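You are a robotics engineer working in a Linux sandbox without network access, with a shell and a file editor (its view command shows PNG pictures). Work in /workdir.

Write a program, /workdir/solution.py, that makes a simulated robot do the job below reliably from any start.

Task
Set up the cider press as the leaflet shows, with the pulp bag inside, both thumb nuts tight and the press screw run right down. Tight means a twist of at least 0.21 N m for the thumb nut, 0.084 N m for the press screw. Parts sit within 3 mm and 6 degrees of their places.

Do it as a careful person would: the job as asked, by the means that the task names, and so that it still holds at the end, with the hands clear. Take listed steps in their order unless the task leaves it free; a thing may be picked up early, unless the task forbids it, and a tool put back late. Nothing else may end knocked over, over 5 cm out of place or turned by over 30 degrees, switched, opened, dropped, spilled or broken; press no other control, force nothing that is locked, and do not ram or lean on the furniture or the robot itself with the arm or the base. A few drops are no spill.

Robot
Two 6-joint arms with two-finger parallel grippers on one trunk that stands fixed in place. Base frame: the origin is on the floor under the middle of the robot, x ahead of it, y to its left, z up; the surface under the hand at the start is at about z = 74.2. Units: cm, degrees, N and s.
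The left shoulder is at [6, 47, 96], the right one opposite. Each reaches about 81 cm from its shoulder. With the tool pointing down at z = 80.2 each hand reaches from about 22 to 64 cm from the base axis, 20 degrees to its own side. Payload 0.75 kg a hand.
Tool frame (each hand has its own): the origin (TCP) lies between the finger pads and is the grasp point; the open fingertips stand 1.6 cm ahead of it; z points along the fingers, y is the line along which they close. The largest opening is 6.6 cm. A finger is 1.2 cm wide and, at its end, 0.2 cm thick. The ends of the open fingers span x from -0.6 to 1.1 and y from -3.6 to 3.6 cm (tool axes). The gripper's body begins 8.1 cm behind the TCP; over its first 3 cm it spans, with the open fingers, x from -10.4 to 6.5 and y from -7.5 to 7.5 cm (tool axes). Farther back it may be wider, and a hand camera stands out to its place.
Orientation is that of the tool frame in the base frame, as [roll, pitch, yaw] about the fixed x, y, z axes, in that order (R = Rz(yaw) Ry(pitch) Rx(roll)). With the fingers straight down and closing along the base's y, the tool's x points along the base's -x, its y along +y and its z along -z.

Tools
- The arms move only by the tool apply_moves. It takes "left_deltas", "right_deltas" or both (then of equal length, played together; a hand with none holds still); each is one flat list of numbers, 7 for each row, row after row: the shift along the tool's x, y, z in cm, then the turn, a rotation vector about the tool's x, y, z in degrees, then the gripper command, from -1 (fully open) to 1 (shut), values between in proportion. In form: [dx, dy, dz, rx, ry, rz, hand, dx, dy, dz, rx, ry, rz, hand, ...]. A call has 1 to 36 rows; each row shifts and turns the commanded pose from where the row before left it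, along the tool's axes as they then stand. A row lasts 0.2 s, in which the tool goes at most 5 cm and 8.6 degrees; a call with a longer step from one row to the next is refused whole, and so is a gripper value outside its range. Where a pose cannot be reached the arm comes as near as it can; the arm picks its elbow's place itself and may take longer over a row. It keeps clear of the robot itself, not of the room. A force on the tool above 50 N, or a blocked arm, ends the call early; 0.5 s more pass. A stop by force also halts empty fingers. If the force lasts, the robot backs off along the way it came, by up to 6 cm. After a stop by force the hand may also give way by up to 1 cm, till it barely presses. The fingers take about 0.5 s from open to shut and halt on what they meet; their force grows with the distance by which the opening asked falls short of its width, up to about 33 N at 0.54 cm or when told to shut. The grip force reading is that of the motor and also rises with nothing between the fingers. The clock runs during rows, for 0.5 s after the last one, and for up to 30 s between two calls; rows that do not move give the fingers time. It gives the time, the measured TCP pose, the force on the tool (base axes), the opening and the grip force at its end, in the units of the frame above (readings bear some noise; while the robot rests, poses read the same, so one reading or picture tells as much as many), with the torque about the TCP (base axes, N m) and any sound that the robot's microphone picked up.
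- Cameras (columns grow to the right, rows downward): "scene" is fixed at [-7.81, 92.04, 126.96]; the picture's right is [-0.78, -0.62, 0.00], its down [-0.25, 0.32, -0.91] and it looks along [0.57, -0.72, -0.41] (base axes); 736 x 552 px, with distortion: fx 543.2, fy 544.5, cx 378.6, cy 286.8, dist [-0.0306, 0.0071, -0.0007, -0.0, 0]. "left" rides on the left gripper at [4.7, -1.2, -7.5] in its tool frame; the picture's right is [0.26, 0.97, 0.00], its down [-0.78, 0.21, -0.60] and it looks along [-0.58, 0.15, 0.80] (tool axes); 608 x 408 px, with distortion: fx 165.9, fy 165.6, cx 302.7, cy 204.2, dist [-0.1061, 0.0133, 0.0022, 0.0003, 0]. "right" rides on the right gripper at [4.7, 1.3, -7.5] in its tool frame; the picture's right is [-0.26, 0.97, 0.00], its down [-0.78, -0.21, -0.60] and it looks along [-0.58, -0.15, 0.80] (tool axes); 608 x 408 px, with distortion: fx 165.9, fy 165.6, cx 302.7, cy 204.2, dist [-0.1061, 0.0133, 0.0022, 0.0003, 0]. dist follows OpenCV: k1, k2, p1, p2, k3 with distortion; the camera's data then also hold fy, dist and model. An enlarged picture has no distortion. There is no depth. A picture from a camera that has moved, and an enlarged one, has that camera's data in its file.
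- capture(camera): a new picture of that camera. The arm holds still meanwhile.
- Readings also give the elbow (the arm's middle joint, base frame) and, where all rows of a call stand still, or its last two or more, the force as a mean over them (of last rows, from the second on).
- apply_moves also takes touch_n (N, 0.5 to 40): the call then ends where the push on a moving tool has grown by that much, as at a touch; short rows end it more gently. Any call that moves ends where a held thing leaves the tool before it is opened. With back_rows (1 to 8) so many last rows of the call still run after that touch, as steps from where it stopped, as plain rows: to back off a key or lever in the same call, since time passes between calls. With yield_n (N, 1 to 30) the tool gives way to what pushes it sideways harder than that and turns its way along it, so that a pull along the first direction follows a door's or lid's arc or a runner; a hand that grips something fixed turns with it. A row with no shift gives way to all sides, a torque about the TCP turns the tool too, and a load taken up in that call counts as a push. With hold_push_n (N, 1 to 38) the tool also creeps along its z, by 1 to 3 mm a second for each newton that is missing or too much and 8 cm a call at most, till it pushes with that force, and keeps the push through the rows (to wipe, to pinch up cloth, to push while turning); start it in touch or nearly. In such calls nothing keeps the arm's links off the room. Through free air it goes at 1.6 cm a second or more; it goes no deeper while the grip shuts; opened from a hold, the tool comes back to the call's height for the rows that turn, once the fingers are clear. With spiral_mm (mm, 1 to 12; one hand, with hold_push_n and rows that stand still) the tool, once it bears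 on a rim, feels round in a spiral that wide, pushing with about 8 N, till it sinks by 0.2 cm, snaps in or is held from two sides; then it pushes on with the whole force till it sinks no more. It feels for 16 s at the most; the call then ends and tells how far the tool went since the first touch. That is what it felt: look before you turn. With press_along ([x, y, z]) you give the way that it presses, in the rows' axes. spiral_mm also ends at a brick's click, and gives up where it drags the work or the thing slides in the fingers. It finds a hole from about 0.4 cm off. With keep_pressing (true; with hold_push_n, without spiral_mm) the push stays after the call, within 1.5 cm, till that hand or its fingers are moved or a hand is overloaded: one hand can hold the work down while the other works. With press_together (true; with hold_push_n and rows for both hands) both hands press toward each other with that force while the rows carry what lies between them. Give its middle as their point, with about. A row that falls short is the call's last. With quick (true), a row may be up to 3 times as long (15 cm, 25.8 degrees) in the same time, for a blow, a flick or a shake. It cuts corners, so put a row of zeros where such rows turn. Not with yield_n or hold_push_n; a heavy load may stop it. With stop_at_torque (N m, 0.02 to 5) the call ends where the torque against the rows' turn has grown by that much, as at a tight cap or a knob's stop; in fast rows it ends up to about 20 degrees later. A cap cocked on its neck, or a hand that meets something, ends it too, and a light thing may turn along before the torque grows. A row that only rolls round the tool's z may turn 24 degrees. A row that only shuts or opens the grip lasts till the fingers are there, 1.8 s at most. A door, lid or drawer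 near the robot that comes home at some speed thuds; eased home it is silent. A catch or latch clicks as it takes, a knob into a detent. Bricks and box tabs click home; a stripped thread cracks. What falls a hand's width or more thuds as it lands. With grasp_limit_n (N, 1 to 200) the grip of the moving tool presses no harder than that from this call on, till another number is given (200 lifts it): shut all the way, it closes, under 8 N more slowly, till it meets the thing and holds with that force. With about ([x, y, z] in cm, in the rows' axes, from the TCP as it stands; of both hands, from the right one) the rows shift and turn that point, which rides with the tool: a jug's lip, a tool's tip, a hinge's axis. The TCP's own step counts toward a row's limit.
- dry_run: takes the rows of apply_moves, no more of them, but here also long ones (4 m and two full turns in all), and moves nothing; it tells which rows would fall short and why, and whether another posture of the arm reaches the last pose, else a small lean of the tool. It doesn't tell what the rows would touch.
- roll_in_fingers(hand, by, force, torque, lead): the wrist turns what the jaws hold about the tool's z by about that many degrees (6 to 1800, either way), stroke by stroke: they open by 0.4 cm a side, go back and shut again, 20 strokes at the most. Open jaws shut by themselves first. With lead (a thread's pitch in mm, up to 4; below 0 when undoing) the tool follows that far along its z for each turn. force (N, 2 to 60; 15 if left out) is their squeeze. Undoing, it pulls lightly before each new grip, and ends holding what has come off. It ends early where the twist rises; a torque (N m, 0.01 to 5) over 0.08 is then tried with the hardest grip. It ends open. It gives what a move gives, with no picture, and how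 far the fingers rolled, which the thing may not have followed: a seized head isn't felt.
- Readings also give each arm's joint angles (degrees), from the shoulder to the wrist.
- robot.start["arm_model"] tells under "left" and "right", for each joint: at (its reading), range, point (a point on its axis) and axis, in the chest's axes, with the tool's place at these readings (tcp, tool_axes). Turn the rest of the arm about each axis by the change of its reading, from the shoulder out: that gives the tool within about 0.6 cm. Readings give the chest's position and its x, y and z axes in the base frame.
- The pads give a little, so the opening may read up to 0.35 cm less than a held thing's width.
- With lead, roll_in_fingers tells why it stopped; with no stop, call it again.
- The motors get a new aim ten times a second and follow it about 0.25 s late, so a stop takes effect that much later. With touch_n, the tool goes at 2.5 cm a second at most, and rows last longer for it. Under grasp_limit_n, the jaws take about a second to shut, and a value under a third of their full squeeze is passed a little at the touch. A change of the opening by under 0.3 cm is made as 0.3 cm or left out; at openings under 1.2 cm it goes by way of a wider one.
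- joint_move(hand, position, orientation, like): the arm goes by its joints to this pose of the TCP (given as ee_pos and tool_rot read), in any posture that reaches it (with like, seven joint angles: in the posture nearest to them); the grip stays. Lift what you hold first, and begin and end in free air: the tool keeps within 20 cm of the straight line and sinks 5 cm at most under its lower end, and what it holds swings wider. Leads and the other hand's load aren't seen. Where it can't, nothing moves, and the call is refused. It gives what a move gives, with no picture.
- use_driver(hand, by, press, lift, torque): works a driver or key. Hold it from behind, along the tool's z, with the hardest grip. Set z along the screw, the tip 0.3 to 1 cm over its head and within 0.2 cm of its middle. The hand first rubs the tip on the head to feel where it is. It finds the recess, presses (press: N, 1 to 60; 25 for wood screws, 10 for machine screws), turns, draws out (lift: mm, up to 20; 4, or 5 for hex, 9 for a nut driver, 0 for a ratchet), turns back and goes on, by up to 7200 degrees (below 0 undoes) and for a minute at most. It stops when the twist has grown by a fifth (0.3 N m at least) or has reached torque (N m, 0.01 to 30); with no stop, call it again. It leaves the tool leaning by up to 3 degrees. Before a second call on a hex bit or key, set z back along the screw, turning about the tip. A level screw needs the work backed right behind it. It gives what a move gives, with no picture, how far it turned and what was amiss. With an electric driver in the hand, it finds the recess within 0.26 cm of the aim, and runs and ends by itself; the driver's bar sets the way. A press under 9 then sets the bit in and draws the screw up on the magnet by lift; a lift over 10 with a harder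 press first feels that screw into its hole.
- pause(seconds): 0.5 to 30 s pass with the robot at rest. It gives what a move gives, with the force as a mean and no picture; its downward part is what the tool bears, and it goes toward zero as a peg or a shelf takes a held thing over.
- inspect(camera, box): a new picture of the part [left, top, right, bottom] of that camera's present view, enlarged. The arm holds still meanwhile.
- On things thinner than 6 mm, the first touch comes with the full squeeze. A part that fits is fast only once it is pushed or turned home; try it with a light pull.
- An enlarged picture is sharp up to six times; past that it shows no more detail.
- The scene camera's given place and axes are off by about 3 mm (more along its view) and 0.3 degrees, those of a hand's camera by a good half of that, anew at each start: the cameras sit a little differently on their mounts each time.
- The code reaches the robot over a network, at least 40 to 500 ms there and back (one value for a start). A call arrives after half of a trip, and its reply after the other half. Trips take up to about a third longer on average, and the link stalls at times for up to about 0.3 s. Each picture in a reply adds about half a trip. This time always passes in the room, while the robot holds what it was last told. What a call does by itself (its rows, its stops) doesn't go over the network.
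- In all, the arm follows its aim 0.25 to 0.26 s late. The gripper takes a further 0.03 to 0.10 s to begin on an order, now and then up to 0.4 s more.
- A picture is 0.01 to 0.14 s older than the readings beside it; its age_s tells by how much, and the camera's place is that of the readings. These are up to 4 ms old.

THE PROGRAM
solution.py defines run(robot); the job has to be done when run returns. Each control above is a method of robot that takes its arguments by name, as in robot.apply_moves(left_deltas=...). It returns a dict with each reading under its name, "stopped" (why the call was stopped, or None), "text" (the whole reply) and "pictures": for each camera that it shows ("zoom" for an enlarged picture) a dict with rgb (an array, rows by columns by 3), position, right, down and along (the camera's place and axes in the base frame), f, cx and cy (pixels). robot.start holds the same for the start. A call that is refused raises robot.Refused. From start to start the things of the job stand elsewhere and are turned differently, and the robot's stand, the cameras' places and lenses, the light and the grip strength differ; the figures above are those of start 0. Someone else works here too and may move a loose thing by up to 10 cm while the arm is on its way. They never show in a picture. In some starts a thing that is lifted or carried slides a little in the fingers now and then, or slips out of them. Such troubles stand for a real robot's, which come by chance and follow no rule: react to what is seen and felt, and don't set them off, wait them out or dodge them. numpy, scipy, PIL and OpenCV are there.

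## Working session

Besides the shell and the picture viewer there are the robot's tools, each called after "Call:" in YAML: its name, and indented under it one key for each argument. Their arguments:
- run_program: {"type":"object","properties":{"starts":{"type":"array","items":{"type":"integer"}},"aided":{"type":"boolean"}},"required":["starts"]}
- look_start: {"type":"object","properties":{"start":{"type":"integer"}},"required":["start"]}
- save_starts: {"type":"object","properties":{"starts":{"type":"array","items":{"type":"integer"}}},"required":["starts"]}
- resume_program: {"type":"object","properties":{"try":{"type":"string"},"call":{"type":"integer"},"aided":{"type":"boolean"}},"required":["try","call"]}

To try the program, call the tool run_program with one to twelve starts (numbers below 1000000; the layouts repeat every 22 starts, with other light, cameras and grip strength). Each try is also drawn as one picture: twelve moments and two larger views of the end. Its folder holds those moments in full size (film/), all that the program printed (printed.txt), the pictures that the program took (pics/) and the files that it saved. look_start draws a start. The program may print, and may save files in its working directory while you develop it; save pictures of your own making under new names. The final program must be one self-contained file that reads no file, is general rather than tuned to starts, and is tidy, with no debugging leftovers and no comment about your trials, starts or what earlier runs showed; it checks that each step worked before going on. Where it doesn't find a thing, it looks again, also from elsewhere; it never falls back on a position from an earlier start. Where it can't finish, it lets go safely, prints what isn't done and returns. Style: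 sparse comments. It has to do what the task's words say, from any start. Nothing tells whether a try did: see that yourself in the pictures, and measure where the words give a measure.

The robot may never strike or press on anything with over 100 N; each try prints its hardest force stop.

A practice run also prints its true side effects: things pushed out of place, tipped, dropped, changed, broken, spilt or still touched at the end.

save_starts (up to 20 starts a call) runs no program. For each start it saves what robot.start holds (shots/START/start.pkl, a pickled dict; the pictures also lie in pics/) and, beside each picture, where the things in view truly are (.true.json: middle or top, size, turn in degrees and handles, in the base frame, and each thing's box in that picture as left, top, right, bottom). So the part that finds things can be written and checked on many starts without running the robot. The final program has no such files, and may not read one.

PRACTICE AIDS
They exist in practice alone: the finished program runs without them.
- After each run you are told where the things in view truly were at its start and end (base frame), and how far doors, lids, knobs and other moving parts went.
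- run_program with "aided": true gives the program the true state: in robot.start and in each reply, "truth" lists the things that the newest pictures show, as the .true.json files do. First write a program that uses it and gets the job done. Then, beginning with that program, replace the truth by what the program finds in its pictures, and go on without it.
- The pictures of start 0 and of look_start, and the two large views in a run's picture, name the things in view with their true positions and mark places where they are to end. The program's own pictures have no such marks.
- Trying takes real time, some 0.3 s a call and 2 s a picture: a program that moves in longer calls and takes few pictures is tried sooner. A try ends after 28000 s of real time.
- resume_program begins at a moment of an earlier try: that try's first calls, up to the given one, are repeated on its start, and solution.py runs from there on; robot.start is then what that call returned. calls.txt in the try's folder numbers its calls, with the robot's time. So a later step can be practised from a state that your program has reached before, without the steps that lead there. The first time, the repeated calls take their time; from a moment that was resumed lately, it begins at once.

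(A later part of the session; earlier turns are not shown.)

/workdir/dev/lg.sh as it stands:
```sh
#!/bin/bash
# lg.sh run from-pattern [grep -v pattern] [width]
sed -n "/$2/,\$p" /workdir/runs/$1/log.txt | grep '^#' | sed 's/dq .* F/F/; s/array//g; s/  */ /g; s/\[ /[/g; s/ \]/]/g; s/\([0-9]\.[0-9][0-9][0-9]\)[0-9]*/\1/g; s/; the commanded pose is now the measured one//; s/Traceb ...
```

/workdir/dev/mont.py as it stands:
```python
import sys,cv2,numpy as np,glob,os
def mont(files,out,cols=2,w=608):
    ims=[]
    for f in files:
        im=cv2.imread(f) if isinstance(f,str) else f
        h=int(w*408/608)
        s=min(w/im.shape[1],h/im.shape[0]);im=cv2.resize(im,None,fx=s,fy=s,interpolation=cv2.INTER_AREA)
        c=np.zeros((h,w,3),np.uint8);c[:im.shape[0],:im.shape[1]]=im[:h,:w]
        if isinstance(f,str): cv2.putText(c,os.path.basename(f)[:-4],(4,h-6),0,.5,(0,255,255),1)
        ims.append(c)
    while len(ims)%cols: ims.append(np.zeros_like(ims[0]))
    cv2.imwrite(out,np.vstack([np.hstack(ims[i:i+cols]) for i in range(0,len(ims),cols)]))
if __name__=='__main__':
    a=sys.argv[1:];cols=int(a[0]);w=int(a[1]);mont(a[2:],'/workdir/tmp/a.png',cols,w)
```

Call:
run_program:
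  starts: [100,101,102,103,104,106,107,112,113,117,118,127]
  aided: true

```text
start 100: the program ran to its end; ended at 1876 s after 1073 calls; force stops 1, the hardest at 57 N; side effects: none; picture: runs/035_start100/film.png
truly, at the start (base frame, cm): press base middle [47.8, 4.0, 83.0], turned -90.0 degrees; oak stave middle [33.2, -23.4, 80.3], turned -96.0 degrees; oak stave middle [32.6, -28.9, 80.3], turned -96.0 degrees; oak stave middle [32.1, -34.4, 80.3], turned -96.0 degrees; oak stave middle [31.5, -39.9, 80.3], turned -96.0 degrees; oak stave middle [31.0, -45.4, 80.3], turned -96.0 degrees; oak stave middle [41.0, -24.2, 80.3], turned -96.0 degrees; oak stave middle [40.5, -29.7, 80.3], turned -96.0 degrees; oak stave middle [39.9, -35.2, 80.3], turned -96.0 degrees; oak stave middle [39.4, -40.6, 80.3], turned -96.0 degrees; oak stave middle [38.9, -46.1, 80.3], turned -96.0 degrees; top hoop middle [45.9, 50.3, 74.3], turned -69.0 degrees; pulp bag middle [56.6, 30.2, 79.5], turned -19.0 degrees; pressing plate middle [41.1, 26.4, 74.8], turned -100.0 degrees; crossbeam middle [28.9, 34.5, 74.3], turned 98.0 degrees; thumb nut middle [33.0, 6.6, 74.1], turned 16.0 degrees
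truly, at the end (base frame, cm): press base middle [36.6, 11.5, 83.0], turned -116.0 degrees; oak stave middle [31.9, 10.2, 81.9], turned -80.0 degrees; oak stave middle [34.7, 15.9, 81.9], turned 28.0 degrees; oak stave middle [41.1, 15.1, 81.9], turned -44.0 degrees; oak stave middle [42.2, 8.7, 81.9], turned -116.0 degrees; oak stave middle [36.4, 5.8, 81.9], turned -7.0 degrees; oak stave middle [33.5, 7.2, 81.9], turned -44.0 degrees; oak stave middle [32.4, 13.5, 81.9], turned -116.0 degrees; oak stave middle [42.6, 12.1, 81.9], turned -80.0 degrees; oak stave middle [39.8, 6.3, 81.9], turned -152.0 degrees; top hoop middle [37.3, 11.2, 87.2], turned -122.0 degrees; pulp bag middle [37.1, 11.2, 82.0], turned -54.0 degrees; pressing plate middle [37.3, 11.1, 87.6], turned -149.0 degrees; crossbeam middle [37.4, 11.2, 90.5], turned 64.0 degrees; thumb nut middle [32.3, 0.9, 91.8], turned 69.0 degrees; thumb nut middle [42.3, 21.3, 91.8], turned 153.0 degrees

start 101: the program ran to its end; ended at 1635 s after 949 calls; force stops 0; side effects: none; picture: runs/035_start101/film.png
truly, at the start (base frame, cm): press base middle [50.3, 21.5, 84.7], turned -177.0 degrees; oak stave middle [29.3, 3.1, 81.9], turned -93.0 degrees; oak stave middle [28.9, -2.7, 81.9], turned -93.0 degrees; oak stave middle [28.6, -8.5, 81.9], turned -93.0 degrees; oak stave middle [28.3, -14.3, 81.9], turned -93.0 degrees; oak stave middle [28.0, -20.1, 81.9], turned -93.0 degrees; oak stave middle [37.5, 2.6, 81.9], turned -93.0 degrees; oak stave middle [37.2, -3.2, 81.9], turned -93.0 degrees; oak stave middle [36.9, -9.0, 81.9], turned -93.0 degrees; oak stave middle [36.5, -14.7, 81.9], turned -93.0 degrees; oak stave middle [36.2, -20.5, 81.9], turned -93.0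 degrees; top hoop middle [51.9, 66.7, 75.7], turned -51.0 degrees; pulp bag middle [53.5, 42.5, 81.1], turned -119.0 degrees; pressing plate middle [38.2, 42.2, 76.1], turned -53.0 degrees; crossbeam middle [24.3, 45.6, 75.7], turned -102.0 degrees; thumb nut middle [29.3, 25.9, 75.4], turned 46.0 degrees
truly, at the end (base frame, cm): press base middle [43.1, 23.2, 84.7], turned -163.0 degrees; oak stave middle [47.9, 19.1, 83.6], turned -128.0 degrees; oak stave middle [41.6, 17.0, 83.6], turned -18.0 degrees; oak stave middle [37.7, 22.4, 83.6], turned -91.0 degrees; oak stave middle [41.7, 27.8, 83.6], turned 18.0 degrees; oak stave middle [48.0, 25.7, 83.6], turned -54.0 degrees; oak stave middle [49.1, 22.3, 83.6], turned -91.0 degrees; oak stave middle [45.1, 17.0, 83.6], turned -162.0 degrees; oak stave middle [38.8, 19.1, 83.6], turned -55.0 degrees; oak stave middle [38.8, 25.7, 83.6], turned 53.0 degrees; oak stave middle [45.2, 27.8, 83.6], turned -19.0 degrees; top hoop middle [43.3, 22.4, 89.1], turned -92.0 degrees; pulp bag middle [43.2, 22.6, 83.7], turned -141.0 degrees; pressing plate middle [43.3, 22.3, 89.6], turned -74.0 degrees; crossbeam middle [43.4, 22.4, 92.6], turned -162.0 degrees; thumb nut middle [54.7, 26.0, 94.0], turned -53.0 degrees

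start 102: the program ran to its end; ended at 1568 s after 750 calls; force stops 0; side effects: none; picture: runs/035_start102/film.png
truly, at the start (base frame, cm): press base middle [57.2, -8.7, 83.2], turned -87.0 degrees; oak stave middle [31.0, -29.1, 80.7], turned -70.0 degrees; oak stave middle [32.8, -34.1, 80.7], turned -70.0 degrees; oak stave middle [34.6, -39.0, 80.7], turned -70.0 degrees; oak stave middle [36.5, -43.9, 80.7], turned -70.0 degrees; oak stave middle [38.3, -48.9, 80.7], turned -70.0 degrees; oak stave middle [38.0, -26.5, 80.7], turned -70.0 degrees; oak stave middle [39.8, -31.4, 80.7], turned -70.0 degrees; oak stave middle [41.7, -36.4, 80.7], turned -70.0 degrees; oak stave middle [43.5, -41.3, 80.7], turned -70.0 degrees; oak stave middle [45.4, -46.3, 80.7], turned -70.0 degrees; top hoop middle [49.5, 34.6, 75.0], turned 18.0 degrees; pulp bag middle [53.5, 14.6, 79.9], turned -54.0 degrees; pressing plate middle [37.9, 3.4, 75.4], turned -170.0 degrees; crossbeam middle [32.5, 29.5, 75.0], turned 122.0 degrees; thumb nut middle [41.1, -12.2, 74.8], turned -72.0 degrees
truly, at the end (base frame, cm): press base middle [41.5, 15.0, 83.2], turned -81.0 degrees; oak stave middle [37.1, 14.3, 82.2], turned 99.0 degrees; oak stave middle [39.9, 19.8, 82.2], turned 27.0 degrees; oak stave middle [45.9, 18.8, 82.2], turned -45.0 degrees; oak stave middle [46.8, 12.9, 82.2], turned -117.0 degrees; oak stave middle [41.4, 10.1, 82.2], turned -9.0 degrees; oak stave middle [38.5, 11.5, 82.2], turned -45.0 degrees; oak stave middle [37.6, 17.5, 82.2], turned -117.0 degrees; oak stave middle [43.1, 20.3, 82.2], turned -9.0 degrees; oak stave middle [47.2, 15.9, 82.2], turned -82.0 degrees; oak stave middle [44.5, 10.6, 82.2], turned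 -153.0 degrees; top hoop middle [42.0, 15.2, 87.2], turned 6.0 degrees; pulp bag middle [49.2, 43.6, 79.9], turned -15.0 degrees; pressing plate middle [29.0, 5.7, 75.4], turned -168.0 degrees; crossbeam middle [26.1, 26.9, 75.0], turned 92.0 degrees; thumb nut middle [41.5, 45.0, 74.8], turned -11.0 degrees
the bag is not where it was.
the base is not where it was.
the base is not where it was.
the base is not where it was.
the base is not where it was.
the base is not where it was.
the base is not where it was.
the base is not where it was.
FAILED bag

start 103: the program ran to its end; ended at 1965 s after 1079 calls; force stops 0; side effects: none; picture: runs/035_start103/film.png
truly, at the start (base frame, cm): press base middle [45.5, 11.9, 84.2], turned -93.0 degrees; oak stave middle [28.1, -5.3, 81.6], turned -95.0 degrees; oak stave middle [27.6, -10.6, 81.6], turned -95.0 degrees; oak stave middle [27.1, -15.9, 81.6], turned -95.0 degrees; oak stave middle [26.6, -21.2, 81.6], turned -95.0 degrees; oak stave middle [26.1, -26.5, 81.6], turned -95.0 degrees; oak stave middle [35.7, -6.0, 81.6], turned -95.0 degrees; oak stave middle [35.2, -11.3, 81.6], turned -95.0 degrees; oak stave middle [34.7, -16.6, 81.6], turned -95.0 degrees; oak stave middle [34.2, -21.9, 81.6], turned -95.0 degrees; oak stave middle [33.7, -27.2, 81.6], turned -95.0 degrees; top hoop middle [53.2, 47.4, 75.9], turned 25.0 degrees; pulp bag middle [49.8, 31.8, 80.8], turned -77.0 degrees; pressing plate middle [35.5, 45.4, 76.3], turned 64.0 degrees; crossbeam middle [24.3, 37.5, 75.9], turned -85.0 degrees; thumb nut middle [24.3, 13.6, 75.6], turned -75.0 degrees
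truly, at the end (base frame, cm): press base middle [33.3, 12.7, 84.2], turned -93.0 degrees; oak stave middle [29.6, 9.8, 83.1], turned -57.0 degrees; oak stave middle [29.9, 16.0, 83.1], turned 51.0 degrees; oak stave middle [35.9, 17.6, 83.1], turned -20.0 degrees; oak stave middle [39.2, 12.5, 83.2], turned -91.0 degrees; oak stave middle [35.4, 7.7, 83.1], turned -164.0 degrees; oak stave middle [32.2, 7.8, 83.1], turned -21.0 degrees; oak stave middle [28.8, 13.0, 83.1], turned 87.0 degrees; oak stave middle [32.6, 17.8, 83.1], turned 16.0 degrees; oak stave middle [38.4, 15.6, 83.1], turned -57.0 degrees; oak stave middle [38.1, 9.4, 83.1], turned -129.0 degrees; top hoop middle [34.0, 12.7, 88.3], turned -29.0 degrees; pulp bag middle [33.9, 12.7, 83.3], turned -111.0 degrees; pressing plate middle [34.0, 12.7, 88.7], turned 15.0 degrees; crossbeam middle [34.1, 12.7, 91.5], turned -92.0 degrees; thumb nut middle [34.5, 23.7, 92.8], turned -46.0 degrees
the right hand met something.

start 104: the program ran to its end; ended at 1852 s after 1071 calls; force stops 0; side effects: none; picture: runs/035_start104/film.png
truly, at the start (base frame, cm): press base middle [59.8, 15.1, 83.3], turned 168.0 degrees; oak stave middle [29.9, 2.5, 80.6], turned -83.0 degrees; oak stave middle [30.6, -3.2, 80.6], turned -83.0 degrees; oak stave middle [31.2, -8.9, 80.6], turned -83.0 degrees; oak stave middle [31.9, -14.5, 80.6], turned -83.0 degrees; oak stave middle [32.6, -20.2, 80.6], turned -83.0 degrees; oak stave middle [38.0, 3.4, 80.6], turned -83.0 degrees; oak stave middle [38.7, -2.3, 80.6], turned -83.0 degrees; oak stave middle [39.3, -7.9, 80.6], turned -83.0 degrees; oak stave middle [40.0, -13.6, 80.6], turned -83.0 degrees; oak stave middle [40.7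, -19.2, 80.6], turned -83.0 degrees; top hoop middle [48.4, 66.7, 74.4], turned -74.0 degrees; pulp bag middle [54.2, 45.8, 79.7], turned -111.0 degrees; pressing plate middle [41.7, 46.2, 74.9], turned 180.0 degrees; crossbeam middle [29.3, 49.1, 74.4], turned -99.0 degrees; thumb nut middle [25.6, 20.3, 74.2], turned -160.0 degrees
truly, at the end (base frame, cm): press base middle [44.7, 22.9, 83.3], turned -169.0 degrees; oak stave middle [40.8, 25.9, 82.2], turned 47.0 degrees; oak stave middle [47.2, 27.2, 82.2], turned -25.0 degrees; oak stave middle [50.5, 21.4, 82.2], turned -97.0 degrees; oak stave middle [46.0, 16.7, 82.2], turned -169.0 degrees; oak stave middle [40.0, 19.4, 82.2], turned -61.0 degrees; oak stave middle [39.3, 22.8, 82.2], turned -97.0 degrees; oak stave middle [43.8, 27.6, 82.2], turned 11.0 degrees; oak stave middle [49.8, 24.8, 82.2], turned -61.0 degrees; oak stave middle [49.0, 18.3, 82.2], turned -134.0 degrees; oak stave middle [42.5, 17.1, 82.2], turned -24.0 degrees; top hoop middle [44.9, 22.3, 87.7], turned -121.0 degrees; pulp bag middle [45.0, 22.2, 82.4], turned -141.0 degrees; pressing plate middle [44.9, 22.2, 88.1], turned 149.0 degrees; crossbeam middle [45.0, 22.1, 91.1], turned 11.0 degrees; thumb nut middle [56.4, 24.4, 92.5], turned 160.0 degrees
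the base is not where it was.

start 106: the program ran to its end; ended at 2565 s after 1521 calls; force stops 28, the hardest at 58 N; side effects: none; picture: runs/035_start106/film.png
truly, at the start (base frame, cm): press base middle [57.8, -0.2, 84.7], turned -95.0 degrees; oak stave middle [41.3, -17.3, 82.0], turned -112.0 degrees; oak stave middle [39.2, -22.5, 82.0], turned -112.0 degrees; oak stave middle [37.1, -27.7, 82.0], turned -112.0 degrees; oak stave middle [34.9, -32.9, 82.0], turned -112.0 degrees; oak stave middle [32.8, -38.1, 82.0], turned -112.0 degrees; oak stave middle [48.8, -20.3, 82.0], turned -112.0 degrees; oak stave middle [46.6, -25.5, 82.0], turned -112.0 degrees; oak stave middle [44.5, -30.7, 82.0], turned -112.0 degrees; oak stave middle [42.4, -35.9, 82.0], turned -112.0 degrees; oak stave middle [40.2, -41.1, 82.0], turned -112.0 degrees; top hoop middle [63.1, 43.0, 75.9], turned 99.0 degrees; pulp bag middle [69.3, 25.0, 81.1], turned 63.0 degrees; pressing plate middle [51.5, 25.7, 76.4], turned -95.0 degrees; crossbeam middle [39.0, 28.3, 75.9], turned -100.0 degrees; thumb nut middle [41.3, 6.9, 75.7], turned -53.0 degrees
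truly, at the end (base frame, cm): press base middle [42.0, 14.2, 84.7], turned -104.0 degrees; oak stave middle [37.6, 11.9, 83.6], turned -68.0 degrees; oak stave middle [39.2, 18.3, 83.6], turned 39.0 degrees; oak stave middle [48.1, 12.6, 83.6], turned -105.0 degrees; oak stave middle [43.2, 8.5, 83.6], turned 4.0 degrees; oak stave middle [39.8, 9.3, 83.6], turned 147.0 degrees; oak stave middle [37.6, 15.4, 83.6], turned 76.0 degrees; oak stave middle [42.4, 19.6, 83.6], turned 4.0 degrees; oak stave middle [47.9, 16.1, 83.6], turned -69.0 degrees; oak stave middle [46.3, 9.7, 83.6], turned -140.0 degrees; top hoop middle [42.8, 14.0, 89.0], turned 95.0 degrees; pulp bag middle [42.7, 13.9, 83.7], turned 28.0 degrees; pressing plate middle [42.8, 14.0, 89.4], turned -119.0 degrees; crossbeam middle [42.8, 14.1, 92.4], turned -104.0 degrees; thumb nut middle [45.6, 25.2, 93.7], turned -16.0 degrees; thumb nut middle [39.9, 2.8, 93.7], turned -129.0 degrees
the base does not come within reach.
the base does not come within reach.

start 107: the program ran to its end; ended at 2234 s after 1107 calls; force stops 1, the hardest at 50 N; side effects: none; picture: runs/035_start107/film.png
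truly, at the start (base frame, cm): press base middle [45.6, 6.5, 83.3], turned -90.0 degrees; oak stave middle [35.3, -18.5, 80.7], turned -91.0 degrees; oak stave middle [35.2, -23.8, 80.7], turned -91.0 degrees; oak stave middle [35.0, -29.1, 80.7], turned -91.0 degrees; oak stave middle [34.9, -34.5, 80.7], turned -91.0 degrees; oak stave middle [34.8, -39.8, 80.7], turned -91.0 degrees; oak stave middle [42.9, -18.7, 80.7], turned -91.0 degrees; oak stave middle [42.8, -24.0, 80.7], turned -91.0 degrees; oak stave middle [42.7, -29.3, 80.7], turned -91.0 degrees; oak stave middle [42.5, -34.7, 80.7], turned -91.0 degrees; oak stave middle [42.4, -40.0, 80.7], turned -91.0 degrees; top hoop middle [46.0, 52.5, 75.0], turned -17.0 degrees; pulp bag middle [58.9, 27.3, 79.9], turned -49.0 degrees; pressing plate middle [44.4, 34.0, 75.4], turned -147.0 degrees; crossbeam middle [27.9, 52.2, 75.0], turned -88.0 degrees; thumb nut middle [30.6, 24.3, 74.7], turned 150.0 degrees
truly, at the end (base frame, cm): press base middle [35.8, 14.1, 83.3], turned -90.0 degrees; oak stave middle [32.4, 10.9, 82.2], turned -54.0 degrees; oak stave middle [32.4, 17.1, 82.2], turned 54.0 degrees; oak stave middle [38.2, 19.0, 82.2], turned -17.0 degrees; oak stave middle [41.8, 14.1, 82.2], turned -90.0 degrees; oak stave middle [38.2, 9.1, 82.2], turned -161.0 degrees; oak stave middle [35.0, 9.1, 82.2], turned 163.0 degrees; oak stave middle [31.3, 14.0, 82.2], turned 90.0 degrees; oak stave middle [34.9, 19.0, 82.2], turned 18.0 degrees; oak stave middle [40.8, 17.1, 82.2], turned -53.0 degrees; oak stave middle [40.8, 11.0, 82.2], turned -126.0 degrees; top hoop middle [36.6, 14.1, 87.3], turned -58.0 degrees; pulp bag middle [36.6, 14.0, 82.4], turned -76.0 degrees; pressing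 plate middle [36.6, 14.1, 87.8], turned -177.0 degrees; crossbeam middle [36.5, 14.2, 90.6], turned -90.0 degrees; thumb nut middle [36.5, 25.0, 91.9], turned -78.0 degrees
the left hand does not get down to the screw.

start 112: the program ran to its end; ended at 2301 s after 1271 calls; force stops 0; side effects: none; picture: runs/035_start112/film.png
truly, at the start (base frame, cm): press base middle [51.8, 10.3, 83.3], turned -10.0 degrees; oak stave middle [24.3, -15.6, 80.7], turned -78.0 degrees; oak stave middle [25.4, -20.9, 80.7], turned -78.0 degrees; oak stave middle [26.5, -26.1, 80.7], turned -78.0 degrees; oak stave middle [27.6, -31.3, 80.7], turned -78.0 degrees; oak stave middle [28.7, -36.6, 80.7], turned -78.0 degrees; oak stave middle [31.8, -14.1, 80.7], turned -78.0 degrees; oak stave middle [32.9, -19.3, 80.7], turned -78.0 degrees; oak stave middle [34.0, -24.5, 80.7], turned -78.0 degrees; oak stave middle [35.1, -29.8, 80.7], turned -78.0 degrees; oak stave middle [36.2, -35.0, 80.7], turned -78.0 degrees; top hoop middle [26.8, 56.7, 74.9], turned 154.0 degrees; pulp bag middle [38.7, 36.7, 79.9], turned 176.0 degrees; pressing plate middle [46.5, 57.5, 75.3], turned 9.0 degrees; crossbeam middle [22.9, 23.2, 74.9], turned -76.0 degrees; thumb nut middle [31.3, -1.0, 74.7], turned 18.0 degrees
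truly, at the end (base frame, cm): press base middle [42.3, 17.7, 83.3], turned 16.0 degrees; oak stave middle [38.0, 21.7, 82.2], turned 53.0 degrees; oak stave middle [43.9, 23.3, 82.2], turned -21.0 degrees; oak stave middle [47.3, 18.2, 82.2], turned -93.0 degrees; oak stave middle [43.5, 13.3, 82.2], turned -165.0 degrees; oak stave middle [37.7, 15.5, 82.2], turned -57.0 degrees; oak stave middle [36.9, 18.6, 82.2], turned 87.0 degrees; oak stave middle [40.7, 23.5, 82.2], turned 16.0 degrees; oak stave middle [46.5, 21.3, 82.2], turned -57.0 degrees; oak stave middle [46.2, 15.2, 82.2], turned -128.0 degrees; oak stave middle [40.3, 13.5, 82.2], turned 159.0 degrees; top hoop middle [42.2, 18.4, 87.3], turned 128.0 degrees; pulp bag middle [42.3, 18.4, 82.4], turned 152.0 degrees; pressing plate middle [42.1, 18.5, 87.7], turned -34.0 degrees; crossbeam middle [42.2, 18.4, 90.6], turned 16.0 degrees; thumb nut middle [31.5, 15.5, 91.9], turned 61.0 degrees
the hoop is not in its seat.
the hoop is not in its seat.
the nut is not where it was.

start 113: the program ran to its end; ended at 1783 s after 1052 calls; force stops 0; side effects: none; picture: runs/035_start113/film.png
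truly, at the start (base frame, cm): press base middle [54.2, -3.7, 84.6], turned -90.0 degrees; oak stave middle [30.3, -25.0, 81.9], turned -91.0 degrees; oak stave middle [30.2, -30.6, 81.9], turned -91.0 degrees; oak stave middle [30.0, -36.1, 81.9], turned -91.0 degrees; oak stave middle [29.9, -41.7, 81.9], turned -91.0 degrees; oak stave middle [29.7, -47.3, 81.9], turned -91.0 degrees; oak stave middle [38.3, -25.2, 81.9], turned -91.0 degrees; oak stave middle [38.1, -30.8, 81.9], turned -91.0 degrees; oak stave middle [38.0, -36.3, 81.9], turned -91.0 degrees; oak stave middle [37.9, -41.9, 81.9], turned -91.0 degrees; oak stave middle [37.7, -47.5, 81.9], turned -91.0 degrees; top hoop middle [50.4, 35.6, 75.9], turned 144.0 degrees; pulp bag middle [58.9, 18.1, 81.0], turned -170.0 degrees; pressing plate middle [44.5, 19.7, 76.3], turned 173.0 degrees; crossbeam middle [33.9, 24.2, 75.9], turned -86.0 degrees; thumb nut middle [36.7, 4.1, 75.6], turned -29.0 degrees
truly, at the end (base frame, cm): press base middle [34.7, 9.7, 84.6], turned -124.0 degrees; oak stave middle [29.9, 9.0, 83.5], turned 93.0 degrees; oak stave middle [33.4, 14.4, 83.5], turned 20.0 degrees; oak stave middle [39.7, 12.6, 83.5], turned -52.0 degrees; oak stave middle [39.9, 6.1, 83.5], turned -124.0 degrees; oak stave middle [33.8, 4.0, 83.5], turned -16.0 degrees; oak stave middle [31.0, 5.9, 83.5], turned -51.0 degrees; oak stave middle [30.8, 12.3, 83.5], turned 56.0 degrees; oak stave middle [36.9, 14.6, 83.5], turned -16.0 degrees; oak stave middle [40.9, 9.4, 83.5], turned -88.0 degrees; oak stave middle [37.2, 4.1, 83.5], turned -160.0 degrees; top hoop middle [35.4, 9.3, 88.8], turned 104.0 degrees; pulp bag middle [35.3, 9.0, 83.6], turned 151.0 degrees; pressing plate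 middle [35.5, 9.2, 89.3], turned 171.0 degrees; crossbeam middle [35.4, 9.3, 92.2], turned -124.0 degrees; thumb nut middle [41.7, 18.8, 93.5], turned 136.0 degrees

start 117: the program ran to its end; ended at 2012 s after 1058 calls; force stops 0; side effects: none; picture: runs/035_start117/film.png
truly, at the start (base frame, cm): press base middle [46.3, -2.0, 82.9], turned -87.0 degrees; oak stave middle [30.8, -21.7, 80.4], turned -92.0 degrees; oak stave middle [30.6, -26.9, 80.4], turned -92.0 degrees; oak stave middle [30.4, -32.2, 80.4], turned -92.0 degrees; oak stave middle [30.3, -37.4, 80.4], turned -92.0 degrees; oak stave middle [30.1, -42.6, 80.4], turned -92.0 degrees; oak stave middle [38.3, -22.0, 80.4], turned -92.0 degrees; oak stave middle [38.1, -27.2, 80.4], turned -92.0 degrees; oak stave middle [37.9, -32.4, 80.4], turned -92.0 degrees; oak stave middle [37.7, -37.6, 80.4], turned -92.0 degrees; oak stave middle [37.5, -42.9, 80.4], turned -92.0 degrees; top hoop middle [52.3, 40.2, 74.7], turned 111.0 degrees; pulp bag middle [62.6, 18.9, 79.6], turned -89.0 degrees; pressing plate middle [49.2, 23.7, 75.2], turned -44.0 degrees; crossbeam middle [31.6, 18.4, 74.7], turned 92.0 degrees; thumb nut middle [30.0, -3.3, 74.5], turned -147.0 degrees
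truly, at the end (base frame, cm): press base middle [34.2, 11.6, 82.9], turned -102.0 degrees; oak stave middle [30.2, 9.4, 81.9], turned -66.0 degrees; oak stave middle [31.4, 15.3, 81.9], turned 42.0 degrees; oak stave middle [37.5, 15.9, 81.9], turned -30.0 degrees; oak stave middle [39.9, 10.4, 81.9], turned -102.0 degrees; oak stave middle [35.4, 6.3, 81.9], turned -174.0 degrees; oak stave middle [32.3, 7.0, 81.9], turned -30.0 degrees; oak stave middle [29.9, 12.6, 81.9], turned 78.0 degrees; oak stave middle [34.4, 16.4, 81.9], turned 6.0 degrees; oak stave middle [39.6, 13.5, 81.9], turned 114.0 degrees; oak stave middle [38.3, 7.6, 81.9], turned -138.0 degrees; top hoop middle [35.0, 11.5, 86.9], turned 69.0 degrees; pulp bag middle [35.0, 11.7, 82.0], turned -131.0 degrees; pressing plate middle [34.9, 11.4, 87.3], turned -66.0 degrees; crossbeam middle [35.0, 11.5, 90.0], turned 78.0 degrees; thumb nut middle [32.6, 1.0, 91.3], turned -77.0 degrees

start 118: the program ran to its end; ended at 2081 s after 1000 calls; force stops 0; side effects: none; picture: runs/035_start118/film.png
truly, at the start (base frame, cm): press base middle [60.0, 6.8, 84.0], turned 91.0 degrees; oak stave middle [35.1, -13.8, 81.3], turned -81.0 degrees; oak stave middle [36.0, -19.5, 81.3], turned -81.0 degrees; oak stave middle [36.9, -25.2, 81.3], turned -81.0 degrees; oak stave middle [37.8, -30.8, 81.3], turned -81.0 degrees; oak stave middle [38.7, -36.5, 81.3], turned -81.0 degrees; oak stave middle [43.1, -12.6, 81.3], turned -81.0 degrees; oak stave middle [44.0, -18.2, 81.3], turned -81.0 degrees; oak stave middle [44.9, -23.9, 81.3], turned -81.0 degrees; oak stave middle [45.8, -29.5, 81.3], turned -81.0 degrees; oak stave middle [46.7, -35.2, 81.3], turned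 -81.0 degrees; top hoop middle [56.5, 47.1, 75.1], turned 155.0 degrees; pulp bag middle [59.3, 29.3, 80.4], turned -88.0 degrees; pressing plate middle [34.4, 20.5, 75.6], turned 131.0 degrees; crossbeam middle [34.5, 45.2, 75.1], turned -79.0 degrees; thumb nut middle [43.8, 9.4, 74.8], turned 12.0 degrees
truly, at the end (base frame, cm): press base middle [42.0, 14.1, 84.0], turned 68.0 degrees; oak stave middle [35.9, 12.9, 82.9], turned -76.0 degrees; oak stave middle [38.3, 19.1, 82.9], turned 32.0 degrees; oak stave middle [45.0, 18.8, 82.9], turned -40.0 degrees; oak stave middle [46.5, 12.3, 82.9], turned -112.0 degrees; oak stave middle [40.9, 8.9, 82.9], turned -4.0 degrees; oak stave middle [37.7, 10.1, 82.9], turned -40.0 degrees; oak stave middle [36.0, 16.5, 82.9], turned 68.0 degrees; oak stave middle [41.6, 20.0, 82.9], turned -4.0 degrees; oak stave middle [46.7, 15.7, 82.9], turned -76.0 degrees; oak stave middle [44.2, 9.6, 82.9], turned -148.0 degrees; top hoop middle [41.4, 14.7, 88.4], turned 121.0 degrees; pulp bag middle [39.5, 15.1, 92.6], turned 87.0 degrees; pressing plate middle [42.8, 49.3, 75.6], turned 172.0 degrees; crossbeam middle [34.5, 45.2, 75.1], turned -79.0 degrees; thumb nut middle [43.8, 39.3, 74.8], turned 28.0 degrees
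the bag is not in its seat.
the bag is not where it was.
the bag is not to be found.
the bag is not to be found.
the bag is not to be found.
the bag is not to be found.
the bag is not to be found.
the bag is not to be found.
FAILED bag

start 127: the program ran to its end; ended at 2935 s after 1546 calls; force stops 1, the hardest at 52 N; side effects: cp plate is still touched; picture: runs/035_start127/film.png
truly, at the start (base frame, cm): press base middle [65.0, 10.1, 83.5], turned 79.0 degrees; oak stave middle [34.0, -3.0, 80.9], turned -103.0 degrees; oak stave middle [32.7, -8.3, 80.9], turned -103.0 degrees; oak stave middle [31.5, -13.5, 80.9], turned -103.0 degrees; oak stave middle [30.3, -18.8, 80.9], turned -103.0 degrees; oak stave middle [29.0, -24.1, 80.9], turned -103.0 degrees; oak stave middle [41.5, -4.8, 80.9], turned -103.0 degrees; oak stave middle [40.3, -10.0, 80.9], turned -103.0 degrees; oak stave middle [39.0, -15.3, 80.9], turned -103.0 degrees; oak stave middle [37.8, -20.6, 80.9], turned -103.0 degrees; oak stave middle [36.6, -25.9, 80.9], turned -103.0 degrees; top hoop middle [57.7, 58.5, 75.0], turned 24.0 degrees; pulp bag middle [66.7, 35.6, 80.1], turned 9.0 degrees; pressing plate middle [51.9, 33.5, 75.5], turned -5.0 degrees; crossbeam middle [39.5, 50.4, 75.0], turned 90.0 degrees; thumb nut middle [39.0, 20.1, 74.8], turned 89.0 degrees
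truly, at the end (base frame, cm): press base middle [45.1, 15.7, 83.5], turned 38.0 degrees; oak stave middle [39.5, 17.7, 82.4], turned 74.0 degrees; oak stave middle [44.2, 21.3, 82.5], turned 2.0 degrees; oak stave middle [49.4, 17.8, 82.9], turned -69.0 degrees; oak stave middle [47.9, 12.1, 82.4], turned -142.0 degrees; oak stave middle [41.4, 11.5, 82.4], turned 146.0 degrees; oak stave middle [39.4, 14.3, 82.5], turned -70.0 degrees; oak stave middle [41.3, 20.2, 82.5], turned 38.0 degrees; oak stave middle [46.2, 19.0, 78.8], turned -33.0 degrees; oak stave middle [62.2, 8.4, 74.6], turned -109.0 degrees; oak stave middle [44.9, 10.6, 82.4], turned 3.0 degrees; top hoop middle [44.2, 15.5, 87.8], turned -15.0 degrees; pulp bag middle [44.3, 15.6, 84.3], turned -28.0 degrees; pressing plate middle [44.5, 16.0, 91.3], turned -27.0 degrees; crossbeam middle [39.5, 50.4, 75.0], turned 90.0 degrees; thumb nut middle [34.2, 37.2, 74.8], turned 108.0 degrees
the left hand met something.
the hoop is not in its seat.
the hoop is not in its seat.
the hoop is not in its seat.
the hoop is not in its seat.
the hoop is not in its seat.
the bag is not in its seat.
the bag is not in its seat.
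the left hand met something.
the left hand met something.
the plate is not where it was.
the left hand met something.
the left hand met something.
the left hand met something.
the left hand met something.
the left hand met something.
FAILED plate
```

```bash
cd /workdir; grep -c leant runs/035*/replies.txt | tr '\n' ' '; echo; dev/lg.sh 035_start102 'STAGE hoop' 'close_in\| trial\|score' 230 | head -60
```

```text
runs/035_start100/replies.txt:0 runs/035_start101/replies.txt:0 runs/035_start102/replies.txt:0 runs/035_start103/replies.txt:0 runs/035_start104/replies.txt:0 runs/035_start106/replies.txt:0 runs/035_start107/replies.txt:0 runs/035_start112/replies.txt:0 runs/035_start113/replies.txt:0 runs/035_start117/replies.txt:0 runs/035_start118/replies.txt:0 runs/035_start127/replies.txt:0 
#679 t1376 STAGE hoop True cpu 143
#679 t1376 fetch bag left -0.021 False
#679 t1376 pick left bag [0. 0. 11.03] tilt 15.173 cant 0.0 cost 0.6 -0.021
#680 t1382 mv l 13 [52.02 49.77 91.03] err [0.13 -0.22 -0.] F [3. 1. 0.] 
#681 t1382 ob 403 l f372 bag 0.15 [0. 0. 0. 0. 0. 0.] TE[2.98 6.38 0.38] tilt 0/0
#681 t1382 MISHAP Trouble('the bag is not where it was') mount:2365>fetch:2124>pick:1746>sight:1720 
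#682 t1386 mv l 13 [25.84 35.19 108.31] err [-0.16 0.18 0.02] F [2. -1. 1.] 
#683 t1390 mv l 11 [41.62 17.48 108.88] err [0.25 -0.11 -0.64] F [-2. 2. -1.] 
#684 t1390 ob 404 l f311 base 0.40 [0. 0. 0. 0. 0. 0.] TE[-0.18 0.21 0.09] tilt 0/0
#684 t1390 MISHAP Trouble('the base is not where it was') recover:2528>sight:1720 
#685 t1394 mv l 11 [25.84 35.1 108.67] err [-0.16 0.1 0.38] F [2. -1. 1.] 
#686 t1396 mv l 10 [43.97 15.44 100.48] err [0.14 0. -0.71] F [-2. 3. -1.] 
#688 t1401 mv l 13 [35.3 9.18 99.39] err [0.01 -0.09 -0.15] F [2. -1. 1.] 
#690 t1405 mv l 15 [34.23 23.87 98.46] err [-0.12 0.11 -0.02] F [0. 0. 1.] 
#692 t1409 mv l 12 [49.74 22.77 98.85] err [0.14 -0.04 -0.03] F [-4. 1. -1.] 
#693 t1409 search base 1.438 [42.11 15.38 77.41] [-0. 0. 1.]
#693 t1409 found base TE[-0.16 0.25 0.11] tilt 0/0
#694 t1418 mv l 10 [41.24 17.7 109.46] err [-0.17 0.04 -0.09] F [1. -1. -0.] 
#695 t1418 ob 405 l f268 base 0.36 [0. 0. 0. 0. 0. 0.] TE[-0.16 0.25 0.11] tilt 0/0
#695 t1418 MISHAP Trouble('the base is not where it was') recover:2528>sight:1720 
#696 t1422 mv l 11 [25.9 35.18 108.54] err [-0.1 0.18 0.27] F [1. -1. 2.] 
#697 t1425 mv l 10 [44.02 15.16 100.55] err [0.15 -0.34 -0.62] F [-3. 2. -1.] 
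#699 t1429 mv l 13 [35.27 9.33 99.51] err [-0.07 0.01 -0.02] F [0. -0. 1.] 
#701 t1434 mv l 15 [34.3 23.91 98.34] err [-0.08 0.1 -0.12] F [0. 0. 1.] 
#703 t1439 mv l 14 [49.65 22.85 98.92] err [0.01 -0.04 0.06] F [-4. 1. -1.] 
#704 t1439 search base 1.602 [42.13 15.39 77.38] [0.01 -0.01 1.]
#704 t1439 found base TE[-0.06 0.19 0.07] tilt 0/1
#705 t1448 mv l 10 [41.43 17.67 109.57] err [0.01 0.01 0.06] F [3. -3. 2.] 
#706 t1448 ob 406 l f268 base 0.38 [0. 0. 0. 0. 0. 0.] TE[-0.06 0.19 0.07] tilt 0/1
#706 t1448 MISHAP Trouble('the base is not where it was') recover:2528>sight:1720 
#707 t1452 mv l 12 [25.79 35.12 108.59] err [-0.21 0.12 0.33] F [2. -1. 2.] 
#708 t1455 mv l 10 [43.98 15.39 100.32] err [0.1 -0.13 -0.84] F [-2. 3. -0.] 
#710 t1460 mv l 13 [35.26 9.27 99.45] err [-0.1 -0.06 -0.06] F [-0. -1. 0.] 
#712 t1464 mv l 15 [34.29 23.89 98.45] err [-0.1 0.07 -0.] F [0. 1. 1.] 
#714 t1468 mv l 12 [49.78 22.89 98.8] err [0.13 -0.01 -0.05] F [-3. 2. -1.] 
#715 t1468 search base 1.628 [42.12 15.37 77.37] [-0.01 -0. 1.]
#715 t1468 found base TE[-0.17 0.23 0.07] tilt 0/0
#716 t1478 mv l 10 [41.24 17.76 109.63] err [-0.17 0.11 0.12] F [3. -3. 2.] 
#717 t1478 ob 407 l f268 base 0.36 [0. 0. 0. 0. 0. 0.] TE[-0.17 0.23 0.07] tilt 0/0
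#717 t1478 MISHAP Trouble('the base is not where it was') recover:2528>sight:1720 
#718 t1482 mv l 12 [25.94 35.07 108.49] err [-0.06 0.07 0.23] F [1. 0. 1.] 
#719 t1485 mv l 10 [44.11 15.33 100.52] err [0.23 -0.17 -0.65] F [-2. 2. -1.] 
#721 t1489 mv l 13 [35.31 9.33 99.53] err [-0.04 0.01 0.02] F [0. -1. 2.] 
#723 t1494 mv l 15 [34.24 23.83 98.31] err [-0.14 0.02 -0.14] F [0. -0. 2.] 
#725 t1498 mv l 14 [49.78 22.95 98.9] err [0.14 0.07 0.05] F [-3. 1. -1.] 
#726 t1498 search base 1.563 [42.15 15.37 77.36] [-0. -0. 1.]
#726 t1498 found base TE[-0.11 0.21 0.06] tilt 0/0
#727 t1508 mv l 10 [41.34 17.59 109.72] err [-0.08 -0.06 0.21] F [3. -2. 2.] 
#728 t1508 ob 408 l f269 base 0.34 [0. 0. 0. 0. 0. 0.] TE[-0.11 0.21 0.06] tilt 0/0
#728 t1508 MISHAP Trouble('the base is not where it was') recover:2528>sight:1720 
#729 t1512 mv l 12 [25.88 35.12 108.46] err [-0.12 0.12 0.21] F [1. -1. 1.] 
#730 t1515 mv l 10 [43.88 15.3 100.53] err [-0.02 -0.2 -0.61] F [-3. 2. -0.] 
#732 t1519 mv l 13 [35.46 9.28 99.45] err [0.09 -0.03 -0.05] F [1. -1. 2.] 
#734 t1524 mv l 15 [34.4 23.88 98.26] err [-0.01 0.07 -0.17] F [-0. 0. 2.] 
#736 t1528 mv l 14 [49.72 22.98 98.84] err [0.06 0.1 0.] F [-4. 1. -2.] 
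#737 t1528 search base 1.629 [42.12 15.4 77.34] [0. -0. 1.]
#737 t1528 found base TE[-0.11 0.24 0.04] tilt 0/0
#738 t1538 mv l 10 [41.39 17.59 109.61] err [-0.03 -0.09 0.12] F [4. -3. 2.] 
#739 t1538 ob 409 l f269 base 0.36 [0. 0. 0. 0. 0. 0.] TE[-0.11 0.24 0.04] tilt 0/0
#739 t1538 MISHAP Trouble('the base is not where it was') recover:2528>sight:1720 
```

```bash
cd /workdir && python3 dev/mont.py 2 900 runs/035_start102/ob/0684_*.jpg runs/035_start102/ob/0679_*402.jpg; cat src/c_view.py | sed -n '55,164p'; sed -n '1,60p' src/d_parts.py
```

```text
        mean = np.full(3, 1 / 3, np.float32)
        size = np.sqrt(across ** 2 @ mean) - 0.8 * np.sqrt(along ** 2 @ mean)
        return np.where(sign * (across @ mean) >= 0, np.maximum(size, 0), 0)

    def edge_map(self, direction, sign, slack, mask=1):
        """How well an edge with its normal in one of 16 directions is matched near each pixel."""
        if sign < 0:
            direction, sign = direction + 8, 1
        key = (direction % (16 if sign else 8), sign, slack)
        if key not in self.maps:
            n = bearing(22.5 * key[0]).astype(np.float32)
            r = self.response(self.gx, self.gy, n[0], n[1], sign)
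            r = cv2.dilate(mask * r / (r + 5), cv2.getStructuringElement(cv2.MORPH_ELLIPSE, (2 * slack + 1,) * 2))
            self.maps[key] = cv2.GaussianBlur(r, (0, 0), 0.4 + 0.5 * slack)
        return self.maps[key]


class Trace:
    """Points on the visible edges of placed[index], as the view should show them."""

    def __init__(self, view, placed, index, spacing=4.0):
        solids, T, scale = placed[index]
        eye = view.T[:3, 3]
        local_eye = at(inv(T), eye) / scale
        points, tangents, line_ids, creases = [], [], [], []
        for solid in [s for top in solids for s in (top, *top.holes) if s.traced]:
            for line in solid.outline(at(solid.back, local_eye)):
                line = at(solid.T, line)
                run = np.r_[0, np.cumsum(np.linalg.norm(np.diff(line, axis=0), axis=1))]
                depth = max(np.linalg.norm(line - local_eye, axis=1).mean(), 4)
                n = int(np.clip(run[-1] * view.f[0] / depth / spacing, 1, 40 if len(line) == 2 else 120))
                s = (np.arange(n) + 0.5) / n * run[-1]
                points.append(np.stack([np.interp(s, run, line[:, k]) for k in range(3)], 1))
                tangents.append(np.diff(line, axis=0)[np.searchsorted(run, s) - 1])
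                line_ids.append(len(points) * 8 + (np.zeros(n, int) if len(line) == 2 else np.arange(n) * 4 // n))
                creases.append(np.full(n, solid.creases))
        p, t, line_id, crease = (np.concatenate(a) for a in (points, tangents, line_ids, creases))
        P = at(T, p * scale)
        uv, J = view.slopes(P)
        t = t @ T[:3, :3].T
        along = np.einsum("nij,nj->ni", J, t / np.linalg.norm(t, axis=1)[:, None])
        length = np.linalg.norm(along, axis=1) + 1e-9
        normal = np.c_[along[:, 1], -along[:, 0]] / length[:, None]
        far = np.linalg.norm(P - eye, axis=1)
        keep = view.inside(uv) & ((P - eye) @ view.T[:3, 2] > 0.42 * far) & (length > 0.15 * view.f[0] / far)
        p, P, uv, normal, far, line_id, crease = (a[keep] for a in (p, P, uv, normal, far, line_id, crease))
        sign = np.zeros(len(p))
        keep = np.zeros(len(p), bool)
        sides = np.zeros((2, len(p)), int)
        if len(p):
            D = np.r_[(P - eye) / far[:, None], view.rays(np.r_[uv + 1.2 * normal, uv - 1.2 * normal])]
            near, material, _ = (a.reshape(3, -1) for a in first_hit(placed, eye, D))
            sides = material[1:]
            with np.errstate(invalid="ignore"):
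                step = RANK[sides[0]] - RANK[sides[1]]
                sign = np.where(np.abs(step) >= 2, np.sign(step), 0)
                jump = np.abs(near[1] - near[2]) > 1.5
            keep = (near[0] > far - 0.12) & ((sides != UNKNOWN) | (near[1:] > far + 2.5)).all(0)
            keep &= (sides[0] != sides[1]) | crease | (jump & (sides[0] == WOOD))
        self.view = view
        self.p, self.uv, self.normal, self.far, self.sign, self.line = (
            a[keep] for a in (p, uv, normal, far, sign, line_id))
        self.sides = sides[:, keep]

    def __len__(self):
        return len(self.p)

    def best_shift(self, spread, slack):
        """The shift in pixels, likely under the covariance spread, that lays the points best on edges."""
        reach = int(min(3.5 * np.sqrt(spread.diagonal().max()), 200)) + 2
        score = np.zeros((2 * reach + 1,) * 2, np.float32)
        w, h = self.view.size
        picks = range(0, len(self), max(1, len(self) // 200))
        for i in picks:
            m = self.view.edge_map(int(round(heading(self.normal[i]) / 22.5)), int(self.sign[i]), slack)
            u, v = np.round(self.uv[i]).astype(int) - reach
            u0, v0, u1, v1 = max(u, 0), max(v, 0), min(u + 2 * reach + 1, w), min(v + 2 * reach + 1, h)
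            score[v0 - v:v1 - v, u0 - u:u1 - u] += m[v0:v1, u0:u1]
        shifts = np.mgrid[-reach:reach + 1, -reach:reach + 1][::-1].reshape(2, -1).T
        unlikely = (shifts @ np.linalg.inv(spread + np.eye(2)) * shifts).sum(1)
        return shifts[np.argmax(score.ravel() / len(picks) - 0.008 * unlikely)].astype(float)

    def search(self, reach):
        """The four strongest edges across each point: their offsets and strengths."""
        offsets = np.arange(-reach, reach + 0.25, 0.5)
        grid = self.uv[:, None] + offsets[:, None] * self.normal[:, None]
        side = np.c_[-self.normal[:, 1], self.normal[:, 0]][:, None]
        gx, gy = (sum(self.view.sample(g, grid + k * side) for k in (-1.3, 0, 1.3)) / 3
                  for g in (self.view.gx, self.view.gy))
        r = self.view.response(gx, gy, self.normal[:, 0, None, None], self.normal[:, 1, None, None], self.sign[:, None])
        a, b, c = r[:, :-2], r[:, 1:-1], r[:, 2:]
        peak = np.where((b >= a) & (b > c) & (b > 1.2), b, 0)
        place = offsets[1:-1] + 0.25 * (a - c) / np.minimum(a - 2 * b + c, -1e-6)
        order = np.argsort(-peak, 1)[:, :4]
        self.strength = np.take_along_axis(peak, order, 1)
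        self.offset = np.where(self.strength > 0, np.take_along_axis(place, order, 1), 1e3)

    def misses(self, uv, sigma):
        """For points now seen at uv: the way to the likeliest edge, and how far to trust it."""
        d = self.offset - ((uv - self.uv) * self.normal).sum(1)[:, None]
        merit = self.strength / (self.strength + 6) * np.exp(-0.5 * np.minimum((d / sigma) ** 2, 60))
        k = merit.argmax(1)[:, None]
        return np.take_along_axis(d, k, 1)[:, 0], np.take_along_axis(merit, k, 1)[:, 0]

    def share(self, uv, sigma):
        """The share of the points that lie on edges; less if those facing one way do not."""
        found = self.normal[self.misses(uv, sigma)[1] > 0.2]
        share = len(found) / len(self)
        worst = eigvalsh(found.T @ found + 4 * share * np.eye(2), self.normal.T @ self.normal + 4 * np.eye(2))[0]
        return min(share, worst + 0.2)


# ---------------------------------------------------------------- the kit, for a beam 26 cm long

POST, POST_TOP, STUD_TOP, RING, RING_TOP, POCKET_FLOOR = 11.11, 16.0, 18.72, 5.327, 4.76, 2.62
STAVE_LENGTH, HOOP_HEIGHT, PLATE_HEIGHT, BEAM_HEIGHT, NUT_HEIGHT, SCREW_LENGTH = 11.55, 1.86, 2.77, 1.5, 1.35, 9.6
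POCKETS = [frame(rz(108 + 36 * k), RING * bearing(18 + 36 * k)) for k in range(10)]
SLOTS = [shift(5.4 * (k // 2 - 2), 3.84 * (-1) ** k, 1.0) for k in range(10)]


def base_solids():
    def wall(z0, z1, material, mouths=(), **kw):
        inner = Prism(circle(4.704, 10)[:, :2], z0 - 1, z1 + 1, DARK, traced=False)
        return Prism(circle(6.515, 10)[:, :2], z0, z1, material, holes=[inner, *mouths], **kw)

    throat = RING_TOP - 0.22
    funnel = [(a * (1.293 + e), b * (0.517 + e), throat + e) for a in (-1, 1) for b in (-1, 1) for e in (-0.01, 0.24)]
    top = wall(throat, RING_TOP, SHINY, [Hull(funnel, SHINY, T=T, traced=False) for T in POCKETS])
    top.lines = top.lines[:10] + Prism(circle(4.704, 10)[:, :2], 0, RING_TOP, DARK).lines[:10]
    top.lines += [at(T, line) for T in POCKETS for line in block(1.293, 0.517, 0, throat, HOLE).lines[:4]]
    solids = [top, wall(2, throat, DARK, traced=False),
              Rod(9.293, 3.87, 3.97, DARK, holes=[Rod(9.04, 0, 9, DARK, traced=False)]),
              Rod(9.1, 1.9, 3.87, DARK, holes=[Rod(8.9, 2.3, 9, DARK, traced=False)], traced=False),
              Rod(8.0, 0, 2, DARK, traced=False), block(13.0, 2.257, 0, 1.66, DARK)]
    for side in (-1, 1):
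        T = shift(side * POST)
        solids += [Rod(0.677, 2.4, POST_TOP, STEEL, T=T), Rod(0.389, POST_TOP, STUD_TOP, STEEL, T=T),
                   Rod(1.1, 1.66, 2.4, DARK, T=T, traced=False),
                   block(1.3, 1.2, 2.1, 3.8, UNKNOWN, T=shift(y=side * 10.2), traced=False)]
    return solids


def stave_solids():
    shaft, core = block(1.252, 0.482, 0.22, STAVE_LENGTH - 0.22, WOOD), block(1.13, 0.355, 0, STAVE_LENGTH, WOOD)
    stave = Hull(np.r_[shaft.points, core.points], WOOD, creases=True)
    stave.lines = shaft.lines + core.lines[:8]
    return [stave]


def rack_solids():
    return [block(13.45, 6.0, 0, 1.03, RACK)] + [block(13.45, 1.22, 1.03, 2.6, RACK, T=shift(y=y)) for y in (-3.84, 3.84)]


def hoop_solids():
    flange = HOOP_HEIGHT - 0.23
    eye = [Rod(4.85, -9, 9, STEEL, traced=False), Rod(4.85, flange - 0.001, HOOP_HEIGHT + 0.001, STEEL)]
    return [Rod(6.45, flange, HOOP_HEIGHT, STEEL, holes=eye),
            Rod(6.45, 0, flange, STEEL, holes=[Rod(6.2, -1, 9, HOLE, traced=False)])]


def bag_solids():
    return [Rod(4.24, 0.4, 8.65, CLOTH), Rod(3.97, 8.65, 9.6, CLOTH), Rod(0.92, 10.25, 10.72, RED),
            Rod(0.78, 9.6, 11.6, CLOTH, traced=False), Rod(1.1, 11.6, 11.87, CLOTH)]


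def plate_solids():
    return [Rod(4.63, 0, 0.77, DARK, creases=True), Rod(2.2, 0.77, 2.6, DARK, creases=True),
            Rod(2.03, 2.6, PLATE_HEIGHT, DARK, creases=True)]
```

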